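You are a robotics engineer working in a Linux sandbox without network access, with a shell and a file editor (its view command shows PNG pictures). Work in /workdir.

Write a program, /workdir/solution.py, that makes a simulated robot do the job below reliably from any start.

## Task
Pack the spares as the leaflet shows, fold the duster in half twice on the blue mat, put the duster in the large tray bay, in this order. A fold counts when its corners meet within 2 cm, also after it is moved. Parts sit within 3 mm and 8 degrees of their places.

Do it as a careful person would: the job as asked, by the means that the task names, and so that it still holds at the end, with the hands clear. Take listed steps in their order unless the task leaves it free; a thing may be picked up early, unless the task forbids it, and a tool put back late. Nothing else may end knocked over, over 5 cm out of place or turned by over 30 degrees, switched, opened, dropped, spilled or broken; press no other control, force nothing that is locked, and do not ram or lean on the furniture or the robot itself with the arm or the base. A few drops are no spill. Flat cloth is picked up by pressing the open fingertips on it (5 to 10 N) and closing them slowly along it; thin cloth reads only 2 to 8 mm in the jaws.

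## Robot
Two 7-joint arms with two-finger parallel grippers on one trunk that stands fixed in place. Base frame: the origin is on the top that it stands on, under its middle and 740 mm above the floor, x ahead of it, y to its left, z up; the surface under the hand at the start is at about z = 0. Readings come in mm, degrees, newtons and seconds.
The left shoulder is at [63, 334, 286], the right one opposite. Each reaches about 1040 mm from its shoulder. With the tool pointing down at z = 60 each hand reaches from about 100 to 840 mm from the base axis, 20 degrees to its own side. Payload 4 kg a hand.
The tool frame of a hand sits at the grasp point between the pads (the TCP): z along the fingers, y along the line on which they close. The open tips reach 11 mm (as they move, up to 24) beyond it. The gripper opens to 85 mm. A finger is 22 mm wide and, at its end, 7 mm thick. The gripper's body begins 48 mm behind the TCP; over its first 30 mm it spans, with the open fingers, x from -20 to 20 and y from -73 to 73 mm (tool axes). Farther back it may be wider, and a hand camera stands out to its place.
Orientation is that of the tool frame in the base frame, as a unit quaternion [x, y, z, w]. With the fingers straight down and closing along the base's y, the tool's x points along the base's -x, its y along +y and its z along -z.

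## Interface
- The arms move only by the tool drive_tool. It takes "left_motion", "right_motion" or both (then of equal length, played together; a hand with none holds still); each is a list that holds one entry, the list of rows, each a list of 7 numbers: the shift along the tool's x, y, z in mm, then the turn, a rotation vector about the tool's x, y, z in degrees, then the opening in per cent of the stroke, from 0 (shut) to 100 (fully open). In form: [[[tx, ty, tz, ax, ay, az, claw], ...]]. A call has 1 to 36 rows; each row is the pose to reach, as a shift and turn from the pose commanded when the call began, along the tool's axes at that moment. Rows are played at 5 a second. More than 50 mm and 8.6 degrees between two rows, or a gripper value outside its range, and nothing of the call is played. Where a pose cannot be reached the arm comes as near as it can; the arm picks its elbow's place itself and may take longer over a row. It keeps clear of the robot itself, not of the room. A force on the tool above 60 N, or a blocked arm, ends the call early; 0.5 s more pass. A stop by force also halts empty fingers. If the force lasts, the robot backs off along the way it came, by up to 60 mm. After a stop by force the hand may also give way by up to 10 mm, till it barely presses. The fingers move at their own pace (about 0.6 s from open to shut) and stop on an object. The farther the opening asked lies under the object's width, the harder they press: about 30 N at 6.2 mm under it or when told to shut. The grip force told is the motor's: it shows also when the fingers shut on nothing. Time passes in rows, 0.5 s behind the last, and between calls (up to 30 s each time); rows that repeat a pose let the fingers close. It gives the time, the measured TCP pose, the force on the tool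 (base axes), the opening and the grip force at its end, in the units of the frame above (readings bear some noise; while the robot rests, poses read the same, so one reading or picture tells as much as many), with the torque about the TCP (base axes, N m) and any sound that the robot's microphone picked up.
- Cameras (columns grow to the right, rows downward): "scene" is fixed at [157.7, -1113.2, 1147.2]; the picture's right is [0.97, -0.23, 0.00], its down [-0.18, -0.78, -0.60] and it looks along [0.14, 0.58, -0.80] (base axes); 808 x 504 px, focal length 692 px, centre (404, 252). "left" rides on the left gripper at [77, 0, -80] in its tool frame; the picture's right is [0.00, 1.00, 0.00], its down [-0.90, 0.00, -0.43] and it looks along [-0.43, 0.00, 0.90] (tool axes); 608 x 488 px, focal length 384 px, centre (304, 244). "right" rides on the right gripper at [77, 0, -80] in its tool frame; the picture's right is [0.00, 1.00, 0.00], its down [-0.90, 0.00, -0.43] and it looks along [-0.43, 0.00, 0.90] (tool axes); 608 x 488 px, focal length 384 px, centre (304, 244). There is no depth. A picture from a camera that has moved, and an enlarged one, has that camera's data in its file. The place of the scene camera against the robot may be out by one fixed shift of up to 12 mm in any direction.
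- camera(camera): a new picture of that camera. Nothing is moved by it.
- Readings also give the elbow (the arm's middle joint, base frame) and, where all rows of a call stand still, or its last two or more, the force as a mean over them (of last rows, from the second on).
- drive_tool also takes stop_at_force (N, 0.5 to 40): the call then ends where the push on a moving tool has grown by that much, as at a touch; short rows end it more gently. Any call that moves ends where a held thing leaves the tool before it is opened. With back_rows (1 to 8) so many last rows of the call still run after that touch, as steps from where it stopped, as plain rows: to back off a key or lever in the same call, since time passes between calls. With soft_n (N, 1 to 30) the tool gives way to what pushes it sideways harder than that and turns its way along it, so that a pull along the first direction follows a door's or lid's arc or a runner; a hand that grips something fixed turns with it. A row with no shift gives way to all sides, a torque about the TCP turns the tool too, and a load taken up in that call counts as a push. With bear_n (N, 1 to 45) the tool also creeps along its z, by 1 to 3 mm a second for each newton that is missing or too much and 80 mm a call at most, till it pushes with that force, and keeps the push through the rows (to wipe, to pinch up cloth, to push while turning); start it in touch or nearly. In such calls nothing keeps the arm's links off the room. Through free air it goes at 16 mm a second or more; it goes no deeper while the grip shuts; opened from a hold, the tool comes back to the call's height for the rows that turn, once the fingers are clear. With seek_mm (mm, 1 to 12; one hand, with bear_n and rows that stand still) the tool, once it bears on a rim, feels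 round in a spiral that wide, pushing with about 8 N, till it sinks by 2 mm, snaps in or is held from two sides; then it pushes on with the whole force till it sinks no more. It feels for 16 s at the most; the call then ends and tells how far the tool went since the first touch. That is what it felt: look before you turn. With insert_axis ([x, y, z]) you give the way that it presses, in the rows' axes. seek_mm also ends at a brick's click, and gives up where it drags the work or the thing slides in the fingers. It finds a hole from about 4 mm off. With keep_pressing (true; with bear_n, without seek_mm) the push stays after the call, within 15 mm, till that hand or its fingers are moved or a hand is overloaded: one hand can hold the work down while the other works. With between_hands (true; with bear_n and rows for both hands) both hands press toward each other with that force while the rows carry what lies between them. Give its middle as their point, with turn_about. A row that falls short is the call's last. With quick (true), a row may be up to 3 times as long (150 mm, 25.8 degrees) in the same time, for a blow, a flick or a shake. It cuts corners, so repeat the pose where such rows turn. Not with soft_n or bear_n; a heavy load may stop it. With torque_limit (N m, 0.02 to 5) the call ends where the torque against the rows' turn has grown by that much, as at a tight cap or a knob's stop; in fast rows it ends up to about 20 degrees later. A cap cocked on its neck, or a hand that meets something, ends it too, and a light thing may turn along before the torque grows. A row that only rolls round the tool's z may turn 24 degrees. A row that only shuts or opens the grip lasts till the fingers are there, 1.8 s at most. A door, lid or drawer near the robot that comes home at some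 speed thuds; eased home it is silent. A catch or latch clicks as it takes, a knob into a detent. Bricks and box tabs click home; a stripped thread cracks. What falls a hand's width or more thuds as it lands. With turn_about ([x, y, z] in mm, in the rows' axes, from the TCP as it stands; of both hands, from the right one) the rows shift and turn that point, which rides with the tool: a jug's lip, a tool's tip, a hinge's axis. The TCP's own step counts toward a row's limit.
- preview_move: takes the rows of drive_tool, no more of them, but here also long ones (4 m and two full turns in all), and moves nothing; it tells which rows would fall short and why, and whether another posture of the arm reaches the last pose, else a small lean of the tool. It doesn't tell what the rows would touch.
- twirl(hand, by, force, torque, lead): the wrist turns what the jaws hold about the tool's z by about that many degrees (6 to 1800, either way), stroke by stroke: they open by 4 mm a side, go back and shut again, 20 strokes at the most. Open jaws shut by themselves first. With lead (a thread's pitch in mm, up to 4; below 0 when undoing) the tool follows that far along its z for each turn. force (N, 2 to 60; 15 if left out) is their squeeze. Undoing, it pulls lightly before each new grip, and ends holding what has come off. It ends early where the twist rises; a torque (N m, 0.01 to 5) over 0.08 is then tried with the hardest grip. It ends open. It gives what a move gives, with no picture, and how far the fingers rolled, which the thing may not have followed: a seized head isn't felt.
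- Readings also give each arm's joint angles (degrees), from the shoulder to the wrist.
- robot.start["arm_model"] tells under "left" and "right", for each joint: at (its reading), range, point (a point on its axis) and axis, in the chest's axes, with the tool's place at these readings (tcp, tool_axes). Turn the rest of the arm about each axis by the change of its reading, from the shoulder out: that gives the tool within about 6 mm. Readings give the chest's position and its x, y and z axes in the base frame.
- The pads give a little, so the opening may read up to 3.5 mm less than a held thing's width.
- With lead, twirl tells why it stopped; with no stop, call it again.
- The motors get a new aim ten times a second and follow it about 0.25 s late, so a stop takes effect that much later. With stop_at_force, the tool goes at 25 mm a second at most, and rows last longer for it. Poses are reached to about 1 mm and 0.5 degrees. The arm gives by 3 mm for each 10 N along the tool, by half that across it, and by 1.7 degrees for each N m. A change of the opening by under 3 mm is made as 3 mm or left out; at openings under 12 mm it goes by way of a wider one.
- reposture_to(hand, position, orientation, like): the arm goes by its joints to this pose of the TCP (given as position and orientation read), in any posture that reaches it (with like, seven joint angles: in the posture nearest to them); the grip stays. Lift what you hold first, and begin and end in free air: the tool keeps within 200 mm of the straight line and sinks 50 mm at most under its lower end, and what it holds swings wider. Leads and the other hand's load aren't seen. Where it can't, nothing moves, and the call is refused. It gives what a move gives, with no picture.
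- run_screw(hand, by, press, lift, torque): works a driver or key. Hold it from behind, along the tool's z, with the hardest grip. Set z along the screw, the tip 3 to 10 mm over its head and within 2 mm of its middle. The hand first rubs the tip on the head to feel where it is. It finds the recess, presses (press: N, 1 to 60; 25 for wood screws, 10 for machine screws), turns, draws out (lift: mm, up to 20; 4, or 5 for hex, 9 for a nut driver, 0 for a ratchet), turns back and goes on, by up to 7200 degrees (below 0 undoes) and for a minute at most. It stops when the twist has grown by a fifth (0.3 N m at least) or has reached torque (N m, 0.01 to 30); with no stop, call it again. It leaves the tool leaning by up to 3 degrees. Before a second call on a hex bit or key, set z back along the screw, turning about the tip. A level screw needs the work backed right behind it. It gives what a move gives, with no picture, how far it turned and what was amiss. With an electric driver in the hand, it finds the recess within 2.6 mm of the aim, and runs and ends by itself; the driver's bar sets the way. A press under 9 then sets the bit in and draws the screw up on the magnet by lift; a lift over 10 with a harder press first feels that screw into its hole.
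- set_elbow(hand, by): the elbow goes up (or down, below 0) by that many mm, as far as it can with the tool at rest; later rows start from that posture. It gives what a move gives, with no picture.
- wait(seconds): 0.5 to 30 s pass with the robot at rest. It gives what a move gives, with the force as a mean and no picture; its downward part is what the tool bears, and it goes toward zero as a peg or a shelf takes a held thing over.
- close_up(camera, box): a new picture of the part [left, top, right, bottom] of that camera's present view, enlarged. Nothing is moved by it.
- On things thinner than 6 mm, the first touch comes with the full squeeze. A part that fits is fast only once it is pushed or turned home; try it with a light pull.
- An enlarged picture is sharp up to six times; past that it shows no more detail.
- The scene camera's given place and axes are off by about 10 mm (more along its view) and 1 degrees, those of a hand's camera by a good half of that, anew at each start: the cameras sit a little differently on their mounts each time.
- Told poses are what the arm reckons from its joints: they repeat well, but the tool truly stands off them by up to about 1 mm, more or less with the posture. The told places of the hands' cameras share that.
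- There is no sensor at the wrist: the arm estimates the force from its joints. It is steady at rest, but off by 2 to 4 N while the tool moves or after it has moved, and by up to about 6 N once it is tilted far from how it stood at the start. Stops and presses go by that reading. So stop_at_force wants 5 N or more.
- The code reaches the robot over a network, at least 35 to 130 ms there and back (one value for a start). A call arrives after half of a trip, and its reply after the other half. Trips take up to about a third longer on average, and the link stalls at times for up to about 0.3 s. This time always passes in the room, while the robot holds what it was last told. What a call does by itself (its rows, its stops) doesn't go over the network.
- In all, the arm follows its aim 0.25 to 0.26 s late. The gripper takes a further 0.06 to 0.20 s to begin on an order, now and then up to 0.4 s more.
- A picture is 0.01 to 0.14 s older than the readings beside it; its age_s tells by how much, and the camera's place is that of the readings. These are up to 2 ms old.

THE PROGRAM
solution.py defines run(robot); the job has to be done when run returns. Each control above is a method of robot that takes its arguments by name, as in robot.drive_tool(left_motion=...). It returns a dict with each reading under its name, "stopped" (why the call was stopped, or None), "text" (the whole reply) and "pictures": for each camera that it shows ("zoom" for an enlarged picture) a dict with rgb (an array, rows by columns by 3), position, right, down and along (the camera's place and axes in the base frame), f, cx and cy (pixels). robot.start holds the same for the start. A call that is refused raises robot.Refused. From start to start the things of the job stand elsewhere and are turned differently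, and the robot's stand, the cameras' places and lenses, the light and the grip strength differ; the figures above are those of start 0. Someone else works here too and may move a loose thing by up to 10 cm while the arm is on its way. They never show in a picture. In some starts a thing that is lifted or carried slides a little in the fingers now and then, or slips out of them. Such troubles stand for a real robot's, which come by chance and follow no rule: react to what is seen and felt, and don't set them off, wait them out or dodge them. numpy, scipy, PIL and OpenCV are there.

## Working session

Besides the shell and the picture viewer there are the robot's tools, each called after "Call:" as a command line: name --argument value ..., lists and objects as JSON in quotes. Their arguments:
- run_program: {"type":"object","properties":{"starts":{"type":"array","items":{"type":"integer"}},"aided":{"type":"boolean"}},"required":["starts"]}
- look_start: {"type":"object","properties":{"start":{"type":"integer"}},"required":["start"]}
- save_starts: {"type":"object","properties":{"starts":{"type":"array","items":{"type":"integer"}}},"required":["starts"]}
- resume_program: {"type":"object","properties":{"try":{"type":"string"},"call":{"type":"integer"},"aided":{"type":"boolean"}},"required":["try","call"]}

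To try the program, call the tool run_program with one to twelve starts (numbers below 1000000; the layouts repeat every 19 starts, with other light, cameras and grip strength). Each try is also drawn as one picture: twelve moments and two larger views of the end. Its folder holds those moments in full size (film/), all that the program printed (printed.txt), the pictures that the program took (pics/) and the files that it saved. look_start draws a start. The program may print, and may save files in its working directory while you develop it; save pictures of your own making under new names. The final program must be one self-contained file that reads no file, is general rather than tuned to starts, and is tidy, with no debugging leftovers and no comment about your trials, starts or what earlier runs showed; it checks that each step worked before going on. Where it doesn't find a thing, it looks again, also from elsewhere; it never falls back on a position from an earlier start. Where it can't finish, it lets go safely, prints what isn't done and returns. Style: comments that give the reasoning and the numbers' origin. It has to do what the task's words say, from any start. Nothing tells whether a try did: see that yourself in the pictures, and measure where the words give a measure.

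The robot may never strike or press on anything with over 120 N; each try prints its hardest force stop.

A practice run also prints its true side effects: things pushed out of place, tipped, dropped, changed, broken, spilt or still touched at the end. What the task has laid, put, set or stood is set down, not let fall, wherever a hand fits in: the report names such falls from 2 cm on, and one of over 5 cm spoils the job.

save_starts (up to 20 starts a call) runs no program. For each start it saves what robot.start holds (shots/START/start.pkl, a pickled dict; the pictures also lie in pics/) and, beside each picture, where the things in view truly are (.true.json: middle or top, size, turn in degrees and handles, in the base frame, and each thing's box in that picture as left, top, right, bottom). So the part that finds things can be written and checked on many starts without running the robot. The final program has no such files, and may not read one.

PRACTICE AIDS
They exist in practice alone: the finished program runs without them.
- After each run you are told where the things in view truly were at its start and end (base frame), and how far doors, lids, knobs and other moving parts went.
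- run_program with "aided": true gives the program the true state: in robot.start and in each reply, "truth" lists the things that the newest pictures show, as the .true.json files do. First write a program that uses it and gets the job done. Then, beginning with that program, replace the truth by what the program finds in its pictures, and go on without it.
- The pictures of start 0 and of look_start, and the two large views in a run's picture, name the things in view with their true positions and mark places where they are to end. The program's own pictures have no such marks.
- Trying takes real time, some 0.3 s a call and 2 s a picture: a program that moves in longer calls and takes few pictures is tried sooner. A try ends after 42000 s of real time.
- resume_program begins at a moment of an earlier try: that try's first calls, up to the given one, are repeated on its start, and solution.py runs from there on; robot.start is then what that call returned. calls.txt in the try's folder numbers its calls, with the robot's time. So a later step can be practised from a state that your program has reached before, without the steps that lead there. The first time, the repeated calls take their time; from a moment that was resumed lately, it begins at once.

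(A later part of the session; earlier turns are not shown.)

View /workdir/tmp/m.png

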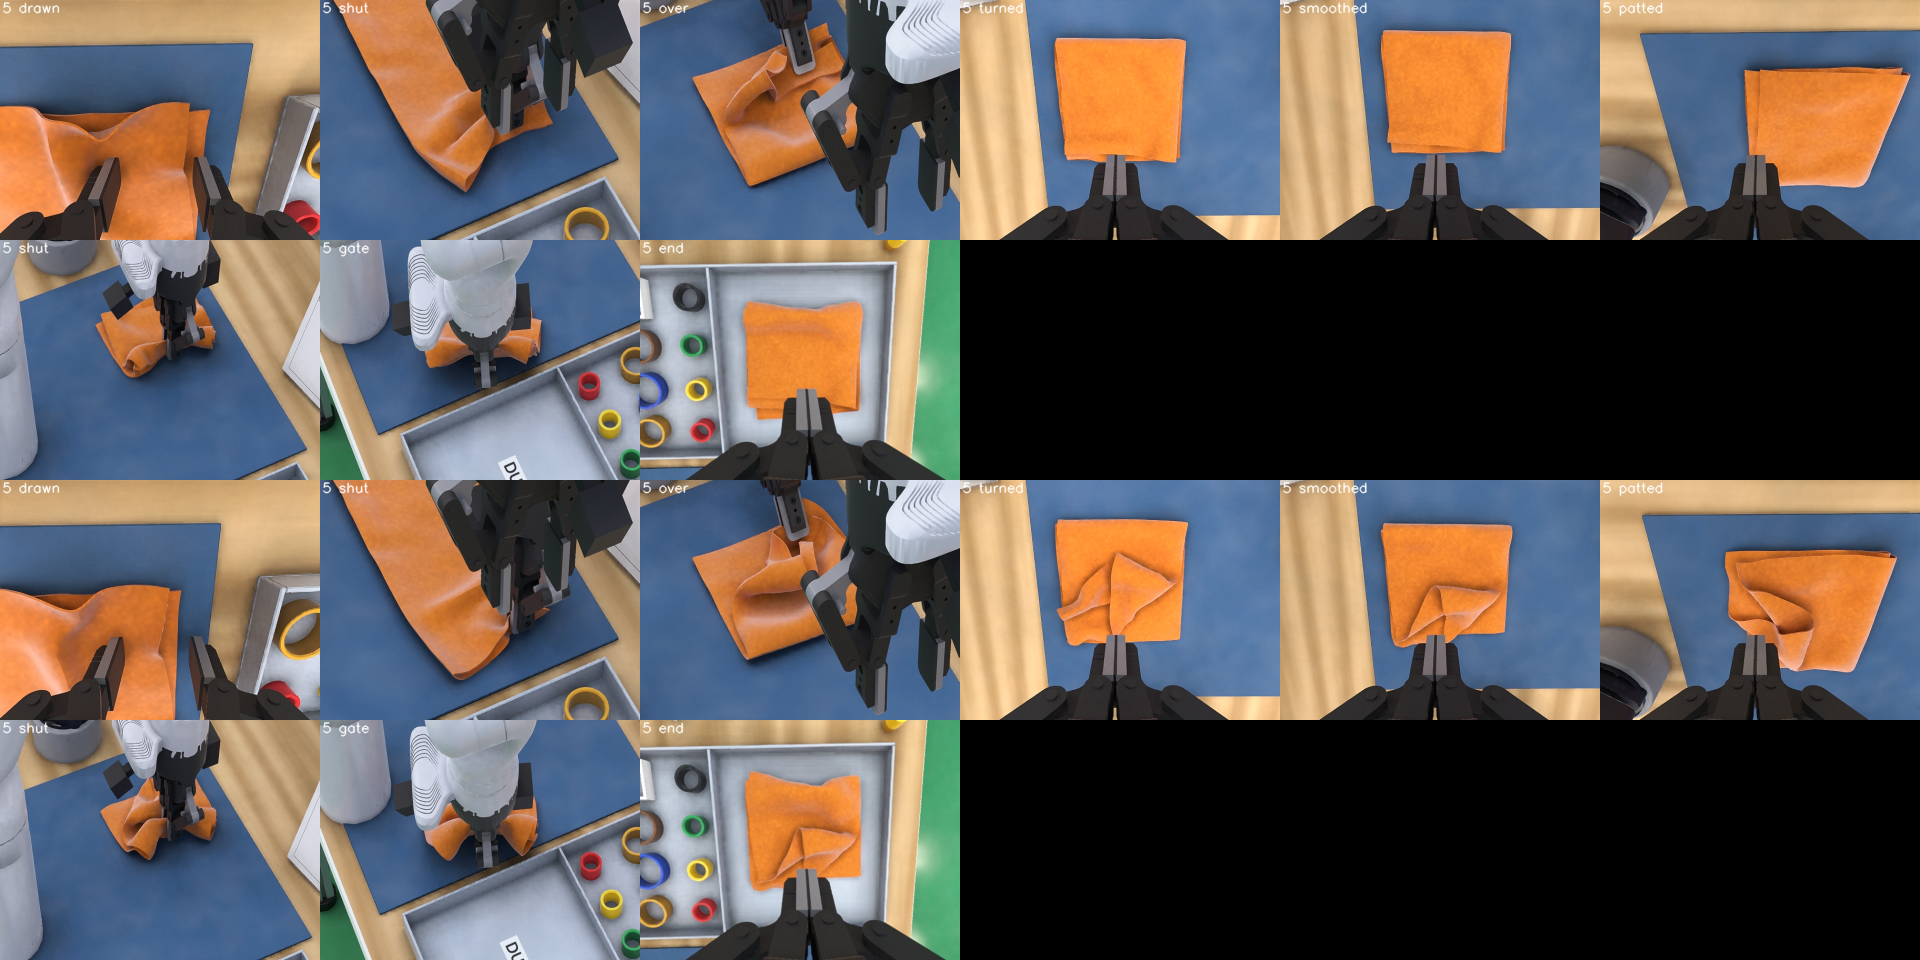

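```bash
cd /workdir; ls; ls dev dev/src; wc -l dev/src/*.py
```

```text
dev
pics
runs
shots
solution.py
start0
tmp
dev:
__pycache__
base.py
build.sh
cl.py
droptest.py
dv.py
ex.py
ex2.py
ex3.py
ex4.py
ex5.py
ex6.py
lays.py
lg.sh
main.py
mc.py
mont.py
ov.py
r.sh
replay.py
shots.py
sp.py
src
src_ctx11
src_ctx12
src_ctx9
st.py
t.sh
tiles.py
v0.py
x2.py

dev/src:
a_head.py
b_see.py
c_move.py
d_bench.py
e_pack.py
f_outline.py
g_fold.py
z_run.py
   118 dev/src/a_head.py
   312 dev/src/b_see.py
   178 dev/src/c_move.py
   108 dev/src/d_bench.py
   406 dev/src/e_pack.py
   140 dev/src/f_outline.py
   598 dev/src/g_fold.py
    49 dev/src/z_run.py
  1909 total
```

```bash
cd /workdir; sed -n 1,420p dev/src/g_fold.py
```

```text
# --------------------------------------------------------------------------- the duster

CLOTH_TOP = MAT_TOP + 2.0
# Mat coordinates that leave room for both hands between the trunk, the right arm's foot, the leaflet and the tray.
RIGHT_HEM, NEAR_HEM, FAR_HEM = 160.0, -65.0, 205.0
LAYER = 0.85    # thickness of the cloth under a pressing finger
PINCH = 45.0    # opening from which flat cloth is gathered
INSET = 18.0    # from a corner to the middle of the fingers that hold it
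OTHER = {"left": "right", "right": "left"}
ABREAST, WIDEST = 195.0, 285.0   # least and greatest distance of the hands side by side


class Folder:
    """Spreads the duster, folds it and lays it in the bay."""

    def __init__(self, bench):
        self.bench, self.arms, self.mat = bench, bench.arms, bench.mat
        self.yaw = self.mat.yaw + 180   # jaws across the line between the hands, cameras toward the tray
        self.sure = []                  # places known to be the cloth's own corners
        self.used = []                  # places where it was last held
        self.drawn = None               # the way that it was last drawn over the mat
        self.eared = 0                  # how often it has lain open but for a corner that would not roll out

    # ---- looking

    def view_of(self, hand, place, height):
        """The outline from right above `place`. The camera is tipped so that it shows above the fingers."""
        pose = Pose.looking(at_height(place, 0) - self.mat.u * height * np.tan(np.radians(13)),
                            height / np.cos(np.radians(13)), self.yaw, 13)
        return Outline(self.bench.look(hand, pose), CLOTH_TOP)

    def survey(self, place=None):
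        """The whole outline, wherever the duster has got to."""
        mat = self.mat
        place = mat(0, 70) if place is None else place
        self.bench.park("right")
        for hand, place in (("left", place), ("left", mat(-120, 120)), ("right", mat(300, 0)), ("left", mat(20, 250))):
            if hand == "right":
                self.bench.park("left")
            outline = self.view_of(hand, place, 540)
            if outline.area and not outline.whole and np.hypot(*(outline.middle - place)[:2]) > 40:
                outline = self.view_of(hand, outline.middle, 560)
            if outline.area:
                return outline
            self.bench.park(hand)
        raise Trouble("the duster was not found")

    # ---- taking hold

    def reach(self, hand, tips, yaw, gap=0.0, way=None):
        """The pose with the fingertips at `tips`, leaning toward `way` as much as the arm needs. By
        default that is along the fingers' width, so that both of them touch."""
        if way is None:
            way = heading(yaw) * np.sign(heading(yaw) @ (SHOULDER[hand] - tips))
        pose = Pose.of_tips(tips, yaw, 0 * UP, gap)
        for _ in range(3):
            pose = Pose.of_tips(tips, yaw, Pose(pose.place, yaw).eased(hand, way).lean, gap)
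        return pose

    def strain(self, hand, grip):
        """How awkward a grip is, from 0 on; infinite if the hand would be too near the tray's walls or the leaflet."""
        (u, v), in_tray = self.mat.local(grip.place), self.bench.tray.local(grip.place)
        lean = np.linalg.norm(grip.lean)
        clear = u < 188 and v < (220 if u > -20 else 300) or hand == "right" and np.all(abs(in_tray - BAY_CENTRE) < (72, 58))
        if not clear or lean > 36 or np.hypot(*grip.place[:2]) < 80:
            return np.inf
        return lean / 100 + max(abs(grip.yaw - 110) - 60, 0) / 200

    def corner_grip(self, hand, outline, corner, toward):
        """Jaws across the hem that runs from this corner toward the other hand, the outer finger off the cloth."""
        hem = unit(sum(corner.edges)) if corner.angle < 60 else max(corner.edges, key=lambda edge: edge @ toward)
        hem = hem if hem @ toward > 0.7 else toward
        frame = Frame(corner.place, bearing(hem))
        along, across = frame.local(outline.points).T
        under = across[(abs(along - INSET) < 8) & (abs(across) < 45)]
        side = np.sign(frame.v @ (outline.middle - corner.place))
        # 6 mm inside the hem; a tip that is narrower than the jaws is taken by its middle.
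        if len(under) == 0:
            offset = 0.0
        elif np.ptp(under) > 6 and (abs(along - INSET)[abs(across) < 45] < 2).sum() > 5 and np.ptp(under) < 34:
            offset = (under.max() + under.min()) / 2
        else:
            offset = side * (np.percentile(side * under, 15) + 6)
        yaw = bearing(hem if hand == "left" else -hem) + 180
        return self.reach(hand, frame(INSET, offset, CLOTH_TOP), 135 + wrap(yaw - 135), PINCH)

    def holding(self, *hands):
        return all(self.arms.width(hand) > 1.0 for hand in hands)   # empty jaws read 0

    def pinch(self, grips):
        """Press the open fingertips on the cloth and shut them slowly."""
        arms = self.arms
        if not arms.go(**{hand: grip.shifted(85 * UP) for hand, grip in grips.items()}):
            return False
        arms.go(15.0, **{hand: grip.shifted(18 * UP) for hand, grip in grips.items()})
        for hand in grips:
            for _ in range(2):
                if arms.force(hand)[2] < 3.5:
                    arms.touch(hand, arms.aim[hand].place[2] - grips[hand].place[2] + 9)
        for _ in range(3):   # cloth that slides from under a finger ends the call, as if it had been dropped
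            wide = max(arms.width(hand) for hand in grips)
            if wide < 13 or arms.play({hand: [arms.aim[hand].but(gap=gap) for gap in closing(wide)] for hand in grips}, bear_n=7):
                break
        log("  pinched", *[(h[0], round(arms.measured(h).place[2]), arms.width(h)) for h in grips])
        return self.holding(*grips)

    def let_go(self, *hands, gap=36.0):
        self.arms.jaws(3, **{hand: gap for hand in hands})
        self.arms.lift(130, *hands, step=15.0)

    def ready(self):
        """Poses from which the hands can get to any grips side by side."""
        return {"left": Pose(self.mat(-80, 100, 220), self.yaw), "right": Pose(self.mat(160, 100, 220), self.yaw)}

    def abreast(self, us, path):
        """Poses that take the fingertips of the hands, each at its u, along a path of (v, z)."""
        return {hand: [self.reach(hand, self.mat(u, v, z), self.yaw, way=-self.mat.v) for v, z in path] for hand, u in us.items()}

    def track(self, us, path, step=20.0):
        return self.arms.go(step, -self.mat.v, **self.abreast(us, path))

    def raising(self, grips, us, z):
        """Poses from two grips up to the height z over the mat's middle. The hands swing round each
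        other, since on straight lines they could come too close."""
        starts = {hand: grip.shifted(60 * UP).but(gap=0.0) for hand, grip in grips.items()}
        ends = self.abreast(us, [(100, z)])
        rows = {hand: [starts[hand]] for hand in HANDS}
        for t in (0.25, 0.5, 0.75, 1.0):
            left, right = (starts[hand].toward(ends[hand][0], t) for hand in HANDS)
            line = right.place - left.place
            apart = unit(line) * max(us["right"] - us["left"] - np.linalg.norm(line), 0) / 2
            rows["left"].append(left.shifted(-apart).eased("left"))
            rows["right"].append(right.shifted(apart).eased("right"))
        return rows

    @staticmethod
    def stations(grips, beyond):
        """The hands' u that keep their distance, with `beyond` mm of cloth outside the right one."""
        span = min(np.hypot(*(grips["right"].place - grips["left"].place)[:2]), WIDEST)
        return {"left": RIGHT_HEM - beyond - span, "right": RIGHT_HEM - beyond}

    # ---- spreading

    def rate(self, corner):
        def among(places):
            return any(np.hypot(*(corner.place - p)[:2]) < 35 for p in places)
        return corner.clean + 0.2 * (corner.angle < 100) + 0.4 * among(self.sure) - 0.3 * among(self.used)

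    def best_pair(self, outline):
        """The two places most likely to be the ends of one hem, and the grips for them; None if there are none."""
        plans = []
        for left, right in outline.pairs():
            span = np.linalg.norm(right.place - left.place)
            toward = unit(right.place - left.place)
            # The arms can cross only a little. Two doubled corners would just keep the folds between them.
            if span > ABREAST + 2 * INSET and toward[1] < 0.5 and max(left.clean, right.clean) > 0.55:
                grips = {"left": self.corner_grip("left", outline, left, toward),
                         "right": self.corner_grip("right", outline, right, -toward)}
                merit = self.rate(left) + self.rate(right) - sum(self.strain(*g) for g in grips.items())
                merit += (span < DUSTER + 15) * (0.3 + 0.5 * outline.straight(left.place, right.place))
                if outline.area > 0.85 * DUSTER ** 2:   # from the far side it is laid out best, with the fingers plumb
                    merit += 0.4 * (min(self.mat.local(c.place)[1] for c in (left, right)) > 130)
                plans.append((merit, (left, right), grips))
        for merit, pair, grips in sorted((p for p in plans if p[0] > -np.inf), key=lambda plan: -plan[0])[:8]:
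            up = self.raising(grips, self.stations(grips, INSET + pair[1].short), 290)
            if self.arms.can({hand: [self.ready()[hand], grip.shifted(85 * UP), grip] + up[hand] for hand, grip in grips.items()}):
                log(" pair", merit, *[c.clean for c in pair], *[c.short for c in pair], *[self.mat.local(g.place) for g in grips.values()],
                    *[round(g.yaw) for g in grips.values()], np.linalg.norm(grips["right"].lean))
                return pair, grips
            log(" cannot", merit, *[self.mat.local(g.place) for g in grips.values()])
        return None

    def lay_out(self, beyond, onward, stretch):
        """Hang the duster from both hands and lay it out toward the far (1) or near (-1) side of the mat."""
        mat, arms = self.mat, self.arms
        us = self.stations(arms.aim, beyond)
        arms.go(25.0, **self.raising(arms.aim, us, 290))
        if not self.holding(*HANDS):
            return self.go_on_singly()
        room = us["left"] - (us["right"] - WIDEST)
        if stretch and room > 15:
            # A stop at 5 N comes some 15 mm after the cloth is taut, as the arms give.
            arms.go(5.0, left=arms.aim["left"].shifted(-room * mat.u), stop_at_force=5)
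            us["left"] = min(us["left"], mat.local(arms.aim["left"].place)[0] + 15)
            log("  taut", us["right"] - us["left"], arms.now["stopped"] and "stop", arms.force("left") @ mat.u)
        first, last = (NEAR_HEM - 22, FAR_HEM - 15) if onward > 0 else (FAR_HEM + 5, NEAR_HEM + 8)
        # Some 245 mm hang below the fingers. The hands go a little farther than that, so that it ends up taut.
        for path, step in (([(first, 290), (first, 262)], 25.0), ([(last - 70 * onward, 70), (last, 12)], 15.0)):
            if not self.holding(*HANDS) or not self.track(us, path, step):
                return self.go_on_singly()
        log("  held", arms.width("left"), arms.width("right"))
        self.let_go(*HANDS)
        self.used = [mat(us["left"] - INSET, last + 15 * onward), mat(RIGHT_HEM, last + 15 * onward)]
        self.drawn = onward * mat.v

    def go_on_singly(self):
        """One of two hands has lost the duster: the other still has to lay it down."""
        hand = max(HANDS, key=self.arms.width)
        log("  singly", hand, self.arms.width(hand))
        self.let_go(OTHER[hand])
        self.bench.park(OTHER[hand])
        if self.holding(hand):
            self.trail(hand)
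        self.let_go(hand)

    def hang_out(self, outline, pair, grips):
        left, right = (corner.place for corner in pair)
        # It leaves the jaws cleanly only if it trails on the side where it lay when they took it. That matters
        # when these are surely its corners; if not, it is laid outward, where its next ones are best reached.
        beyond = np.cross(right - left, outline.middle - left)[2] > 0
        onward = -1 if beyond and min(self.rate(c) for c in pair) > P["natural"] else 1
        if self.eared % 3 == 2:   # that corner must be tucked under: turn the duster over, so that it comes on top
            onward = 1 if beyond else -1
        self.arms.go(**self.ready())
        self.sure, self.used = [], [left, right]
        if self.pinch(grips):
            self.lay_out(INSET + pair[1].short, onward, stretch=not outline.straight(left, right))
        else:
            self.let_go(*HANDS)

    def drag_out(self, outline):
        """Begin afresh: hang the duster from one hand, by its top layer."""
        plans = []
        for corner in outline.corners():
            inward = unit(sum(corner.edges))
            for hand in HANDS:
                for depth in (40, 70):
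                    grip = self.reach(hand, corner.place + depth * inward, 135 + wrap(bearing(inward) - 45, 180), PINCH)
                    plans.append((self.rate(corner) - self.strain(hand, grip) - (hand == "right") - depth / 30, hand, grip, corner))
        for merit, hand, grip, corner in sorted(plans, key=lambda plan: -plan[0]):
            self.bench.park(OTHER[hand])
            if merit > -np.inf and self.arms.can({hand: [grip.shifted(85 * UP), grip]}):
                log(" drag", hand, self.mat.local(grip.place), grip.yaw)
                self.sure, self.used = [], [corner.place]
                if not (self.pinch({hand: grip}) and self.trail(hand)):
                    self.let_go(hand)
                return
        raise Trouble("the duster lies where it can't be picked up")

    def trail(self, hand):
        """Draw the hanging duster out along the mat. What trails farthest is a corner. Hung from that
        as well, it shows the next corners. True if it has been let go."""
        mat, arms = self.mat, self.arms
        start, end = (mat(130, 60, 365), mat(-140, 180, 40)) if hand == "left" else (mat(-90, 130, 400), mat(150, 110, 40))
        arms.lift(250 if hand == "left" else 400, hand, step=25.0)
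        for place, step in ((start, 25.0), (end, 20.0)):
            if self.holding(hand):
                arms.go(step, **{hand: Pose(place, self.yaw)})
        self.used, self.drawn = [], unit(at_height(end - start, 0))
        if hand == "right" or not self.holding(hand):
            return False
        outline = self.view_tail()
        tail = min(outline.corners() if outline.area else [], key=lambda c: c.place @ self.drawn, default=None)
        if tail is None:
            return False
        grip = self.corner_grip("right", outline, tail, unit(at_height(end - tail.place, 0)))
        log(" tail", mat.local(grip.place), grip.yaw, np.linalg.norm(grip.lean))
        if np.hypot(*(grip.place - end)[:2]) < ABREAST - 20 or self.strain("right", grip) == np.inf or not arms.can(
                {"right": [grip.shifted(85 * UP), grip]}):
            return False
        if not self.pinch({"right": grip}):
            self.let_go("right")
            return False
        self.lay_out(INSET, 1, stretch=True)
        self.sure = self.used[1:]
        return True

    def view_tail(self):
        return Outline(self.bench.look("right", Pose.looking(self.mat(20, 100), 420, self.yaw, 20)), CLOTH_TOP)

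    def lies_flat(self, outline, limit):
        """Its corners, if it lies open and none of them is short by `limit`."""
        quad = outline.quad(self.mat.yaw)
        short, bulge = outline.misfit(quad)
        log(" flat?", outline.area / DUSTER ** 2, lengths(quad), short, bulge, outline.flat.sum() / outline.area)
        square = np.all(abs(lengths(quad) - DUSTER) < 13) and outline.area > 0.9 * DUSTER ** 2
        return quad if outline.whole and square and max(*short, bulge) < limit else None

    def allowance(self):
        """A dog-ear makes a corner 13 mm short or more. The smallest is put up with if nothing gets it out."""
        return 12 if self.eared < 4 else 19

    def straighten(self, outline):
        """Of a duster that lies open but for its corners: roll those out and pat them flat."""
        if (quad := self.lies_flat(outline, 50)) is None:
            return outline
        curled = np.flatnonzero(outline.misfit(quad)[0] > 11)
        for k in curled:
            outward = unit(quad[k] - quad[k ^ 2])
            any(self.smooth(hand, [quad[k] - 92 * outward], outward, 1, 3.0 if self.eared else 5.0) for hand in HANDS)
        if len(curled) and (quad := self.lies_flat(outline := self.survey(quad.mean(axis=0)), self.allowance() + 1)) is None:
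            self.eared += 1
            return outline
        self.dress(quad, 1, 0, 3, 2, 1)
        return self.survey(quad.mean(axis=0))

    def part_tails(self, outline):
        """Doubled over, it trails two corners, one on the other, just where a finger has to press. Draw the
        upper one back; or, if that turns out to be the longer one, farther out. Gives the new outline."""
        tail = outline.farthest(-self.drawn)
        inward = unit(at_height(outline.middle - tail, 0))
        self.draw(tail + 68 * inward, 45 * inward, 2)
        outline = self.survey()
        if ((shorter := outline.farthest(-self.drawn)) - tail) @ inward > 12:
            self.draw(shorter + 35 * inward, -75 * inward, 2)
            outline = self.survey()
        return outline

    def spread(self):
        """Lay the duster out again and again, each time by its best corners, until it lies flat. Gives its corners."""
        best, stale, self.eared, self.sure, self.used, self.drawn = 0.0, 0, 0, [], [], None
        for _ in range(ROUNDS):
            outline = self.straighten(self.survey())
            if (quad := self.lies_flat(outline, self.allowance())) is not None:
                return quad
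            open_part = outline.area / DUSTER ** 2
            if self.drawn is not None:   # what trails farthest lies farthest from the hands, and of a square that is a corner
                outline = self.part_tails(outline) if 0.33 < open_part < 0.6 else outline
                self.sure, self.drawn = self.sure + [outline.farthest(-self.drawn)], None
            best, stale = (open_part, 0) if open_part > min(best + 0.08, 0.8) else (best, stale + 1)
            if stale < 2 and (plan := self.best_pair(outline)) is not None:
                self.hang_out(outline, *plan)
            else:
                self.drag_out(outline)
                best, stale = 0.0, 0
        raise Trouble("the duster could not be spread flat")

    # ---- smoothing

    def pressing(self, hand, place, yaw, layers, *heights, floor=MAT_TOP):
        """Poses of the shut fingers at these heights over where they would press that many layers flat."""
        lean = np.linalg.norm(self.reach(hand, at_height(place, floor), yaw, way=-self.mat.v).lean)
        touch = floor + LAYER * layers + 7 * np.sin(np.radians(lean))   # leaning, they touch with an edge
        return [self.reach(hand, at_height(place, touch + z), yaw, way=-self.mat.v) for z in heights]

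    def pat(self, hand, yaw, spots, layers, floor=MAT_TOP):
        """Press the shut fingers on each spot with about 10 N, which takes the creases of a grip out. They
        come straight down: the cloth clings to them, so that any stroke would pleat it. False if out of reach."""
        # The last rows are short so as not to strike; 3 mm is what the arm gives at 10 N.
        rows = [pose for spot in spots for pose in self.pressing(hand, spot, yaw, layers, 22, 8, 2, -3, -3, 22, floor=floor)]
        over = rows[0].shifted(50 * UP)
        if not self.arms.can({hand: [over] + rows[3::6]}):
            return False
        self.arms.go(**{hand: over})
        self.arms.go(30.0, -self.mat.v, **{hand: rows})
        self.arms.lift(110, hand)
        return True

    def smooth(self, hand, pins, way, layers, above=5.0):
        """Hold the cloth down at each pin with one finger and spread the other along `way`, just `above` it. That
        rolls out a hem that lies curled back. The hand leans so that only the first finger presses. False if out of reach."""
        arms, yaw = self.arms, 150 + wrap(bearing(way) - 60, 180)

        def pose(pin, gap):
            lean = np.arcsin(above / (gap + 7))
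            tips = at_height(pin, MAT_TOP + LAYER * layers) + (gap / 2 + 7) * (np.cos(lean) * way + np.sin(lean) * UP)
            return Pose.of_tips(tips, yaw, np.degrees(lean) * way, gap)
        self.bench.park(OTHER[hand])
        for pin in pins:
            rows = [pose(pin, gap) for gap in (16, *np.arange(16, STROKE + 1, 4.6))]
            if self.strain(hand, rows[-1]) == np.inf or not arms.can({hand: [rows[0].shifted(45 * UP), rows[0], rows[-1]]}):
                log("  no smooth", hand)
                return False
            arms.go(**{hand: rows[0].shifted(45 * UP)})
            arms.go(8.0, **{hand: [rows[0].shifted(z * UP) for z in (8, 2, -2)]})
            arms.play({hand: [row.shifted(-2 * UP) for row in rows] + [rows[-1].shifted(z * UP) for z in (8, 45)]})
        arms.lift(110, hand)
        log("  smoothed", snap=1)
        return True

    def dress(self, quad, layers, *corners):
        """Pat these corners of the quad flat, from the inside out."""
        for k in corners:
            along, across = (unit(quad[j] - quad[k]) for j in (k ^ 1, 3 - k))
            spots = [quad[k] + u * along + v * across for v in (33, 19, 5) for u in (29, 9)]
            for hand, other, yaw in (("left", "right", self.yaw), ("left", "right", self.yaw + 180), ("right", "left", self.yaw)):
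                self.bench.park(other)
                if self.pat(hand, yaw % 330, spots, layers):
                    break
                log("  no pat", k, hand, yaw)

    def corner(self, hand, quad, k, floor=0.0):
        """A close look at the far right (0) or far left (1) corner of a stack: where the top layer's corner
        is, and the one that shows farthest from it."""
        frame = Frame(quad[k], bearing(quad[0] - quad[1]) + 90 * k)
        view = self.bench.look(hand, Pose.looking(frame(-50, -20, floor) if k else frame(-38, -38, floor), 230, self.yaw + 45 + 45 * k, 19))
        top, other = (frame(*p) for p in layers_at(view, frame))
        log("  corner", k, self.mat.local(top), self.mat.local(other), snap=view)
        return top, other

    def draw(self, start, way, layers):
        """Move the top layer by one finger. The others stay, as the mat holds better than cloth on cloth."""
        rows = (self.pressing("left", start, self.yaw, layers, 60, 8, 2, -1, -1)
                + self.pressing("left", start + way, self.yaw, layers, -1, -1, 22))
        self.bench.park("right")
        if self.strain("left", rows[3]) < np.inf and self.arms.can({"left": rows[::3]}):
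            self.arms.go(left=rows[0])
            self.arms.go(8.0, -self.mat.v, left=rows[1:])
            self.arms.lift(110, "left")

    # ---- folding

    def fold_once(self, quad):
        """Lift it by its midline, so that both halves hang equally long, and lay them toward the near side."""
        left, right = (quad[1] + quad[2]) / 2, (quad[0] + quad[3]) / 2
        along = unit(right - left)
        yaw, off = 135 + wrap(bearing(along) + 45), P["bias"] * np.cross(UP, along)
        grips = {"left": self.reach("left", left + 35 * along + off, yaw, PINCH), "right": self.reach("right", right - 35 * along + off, yaw, PINCH)}
        self.arms.go(**self.ready())
        if self.pinch(grips):
            us = self.stations(self.arms.aim, 28)
            self.arms.go(15.0, **self.raising(self.arms.aim, us, 166))
            self.track(us, [(205, 166)])
            self.track(us, [(190, 136), (153, 101), (115, 61), (75, 26), (35, 12)], 12.0)
            log("  held", self.arms.width("left"), self.arms.width("right"))
        self.let_go(*HANDS, gap=34.0)

    def shove(self, hand, hem, inward, yaw, layers, depth, drift=0.0):
```

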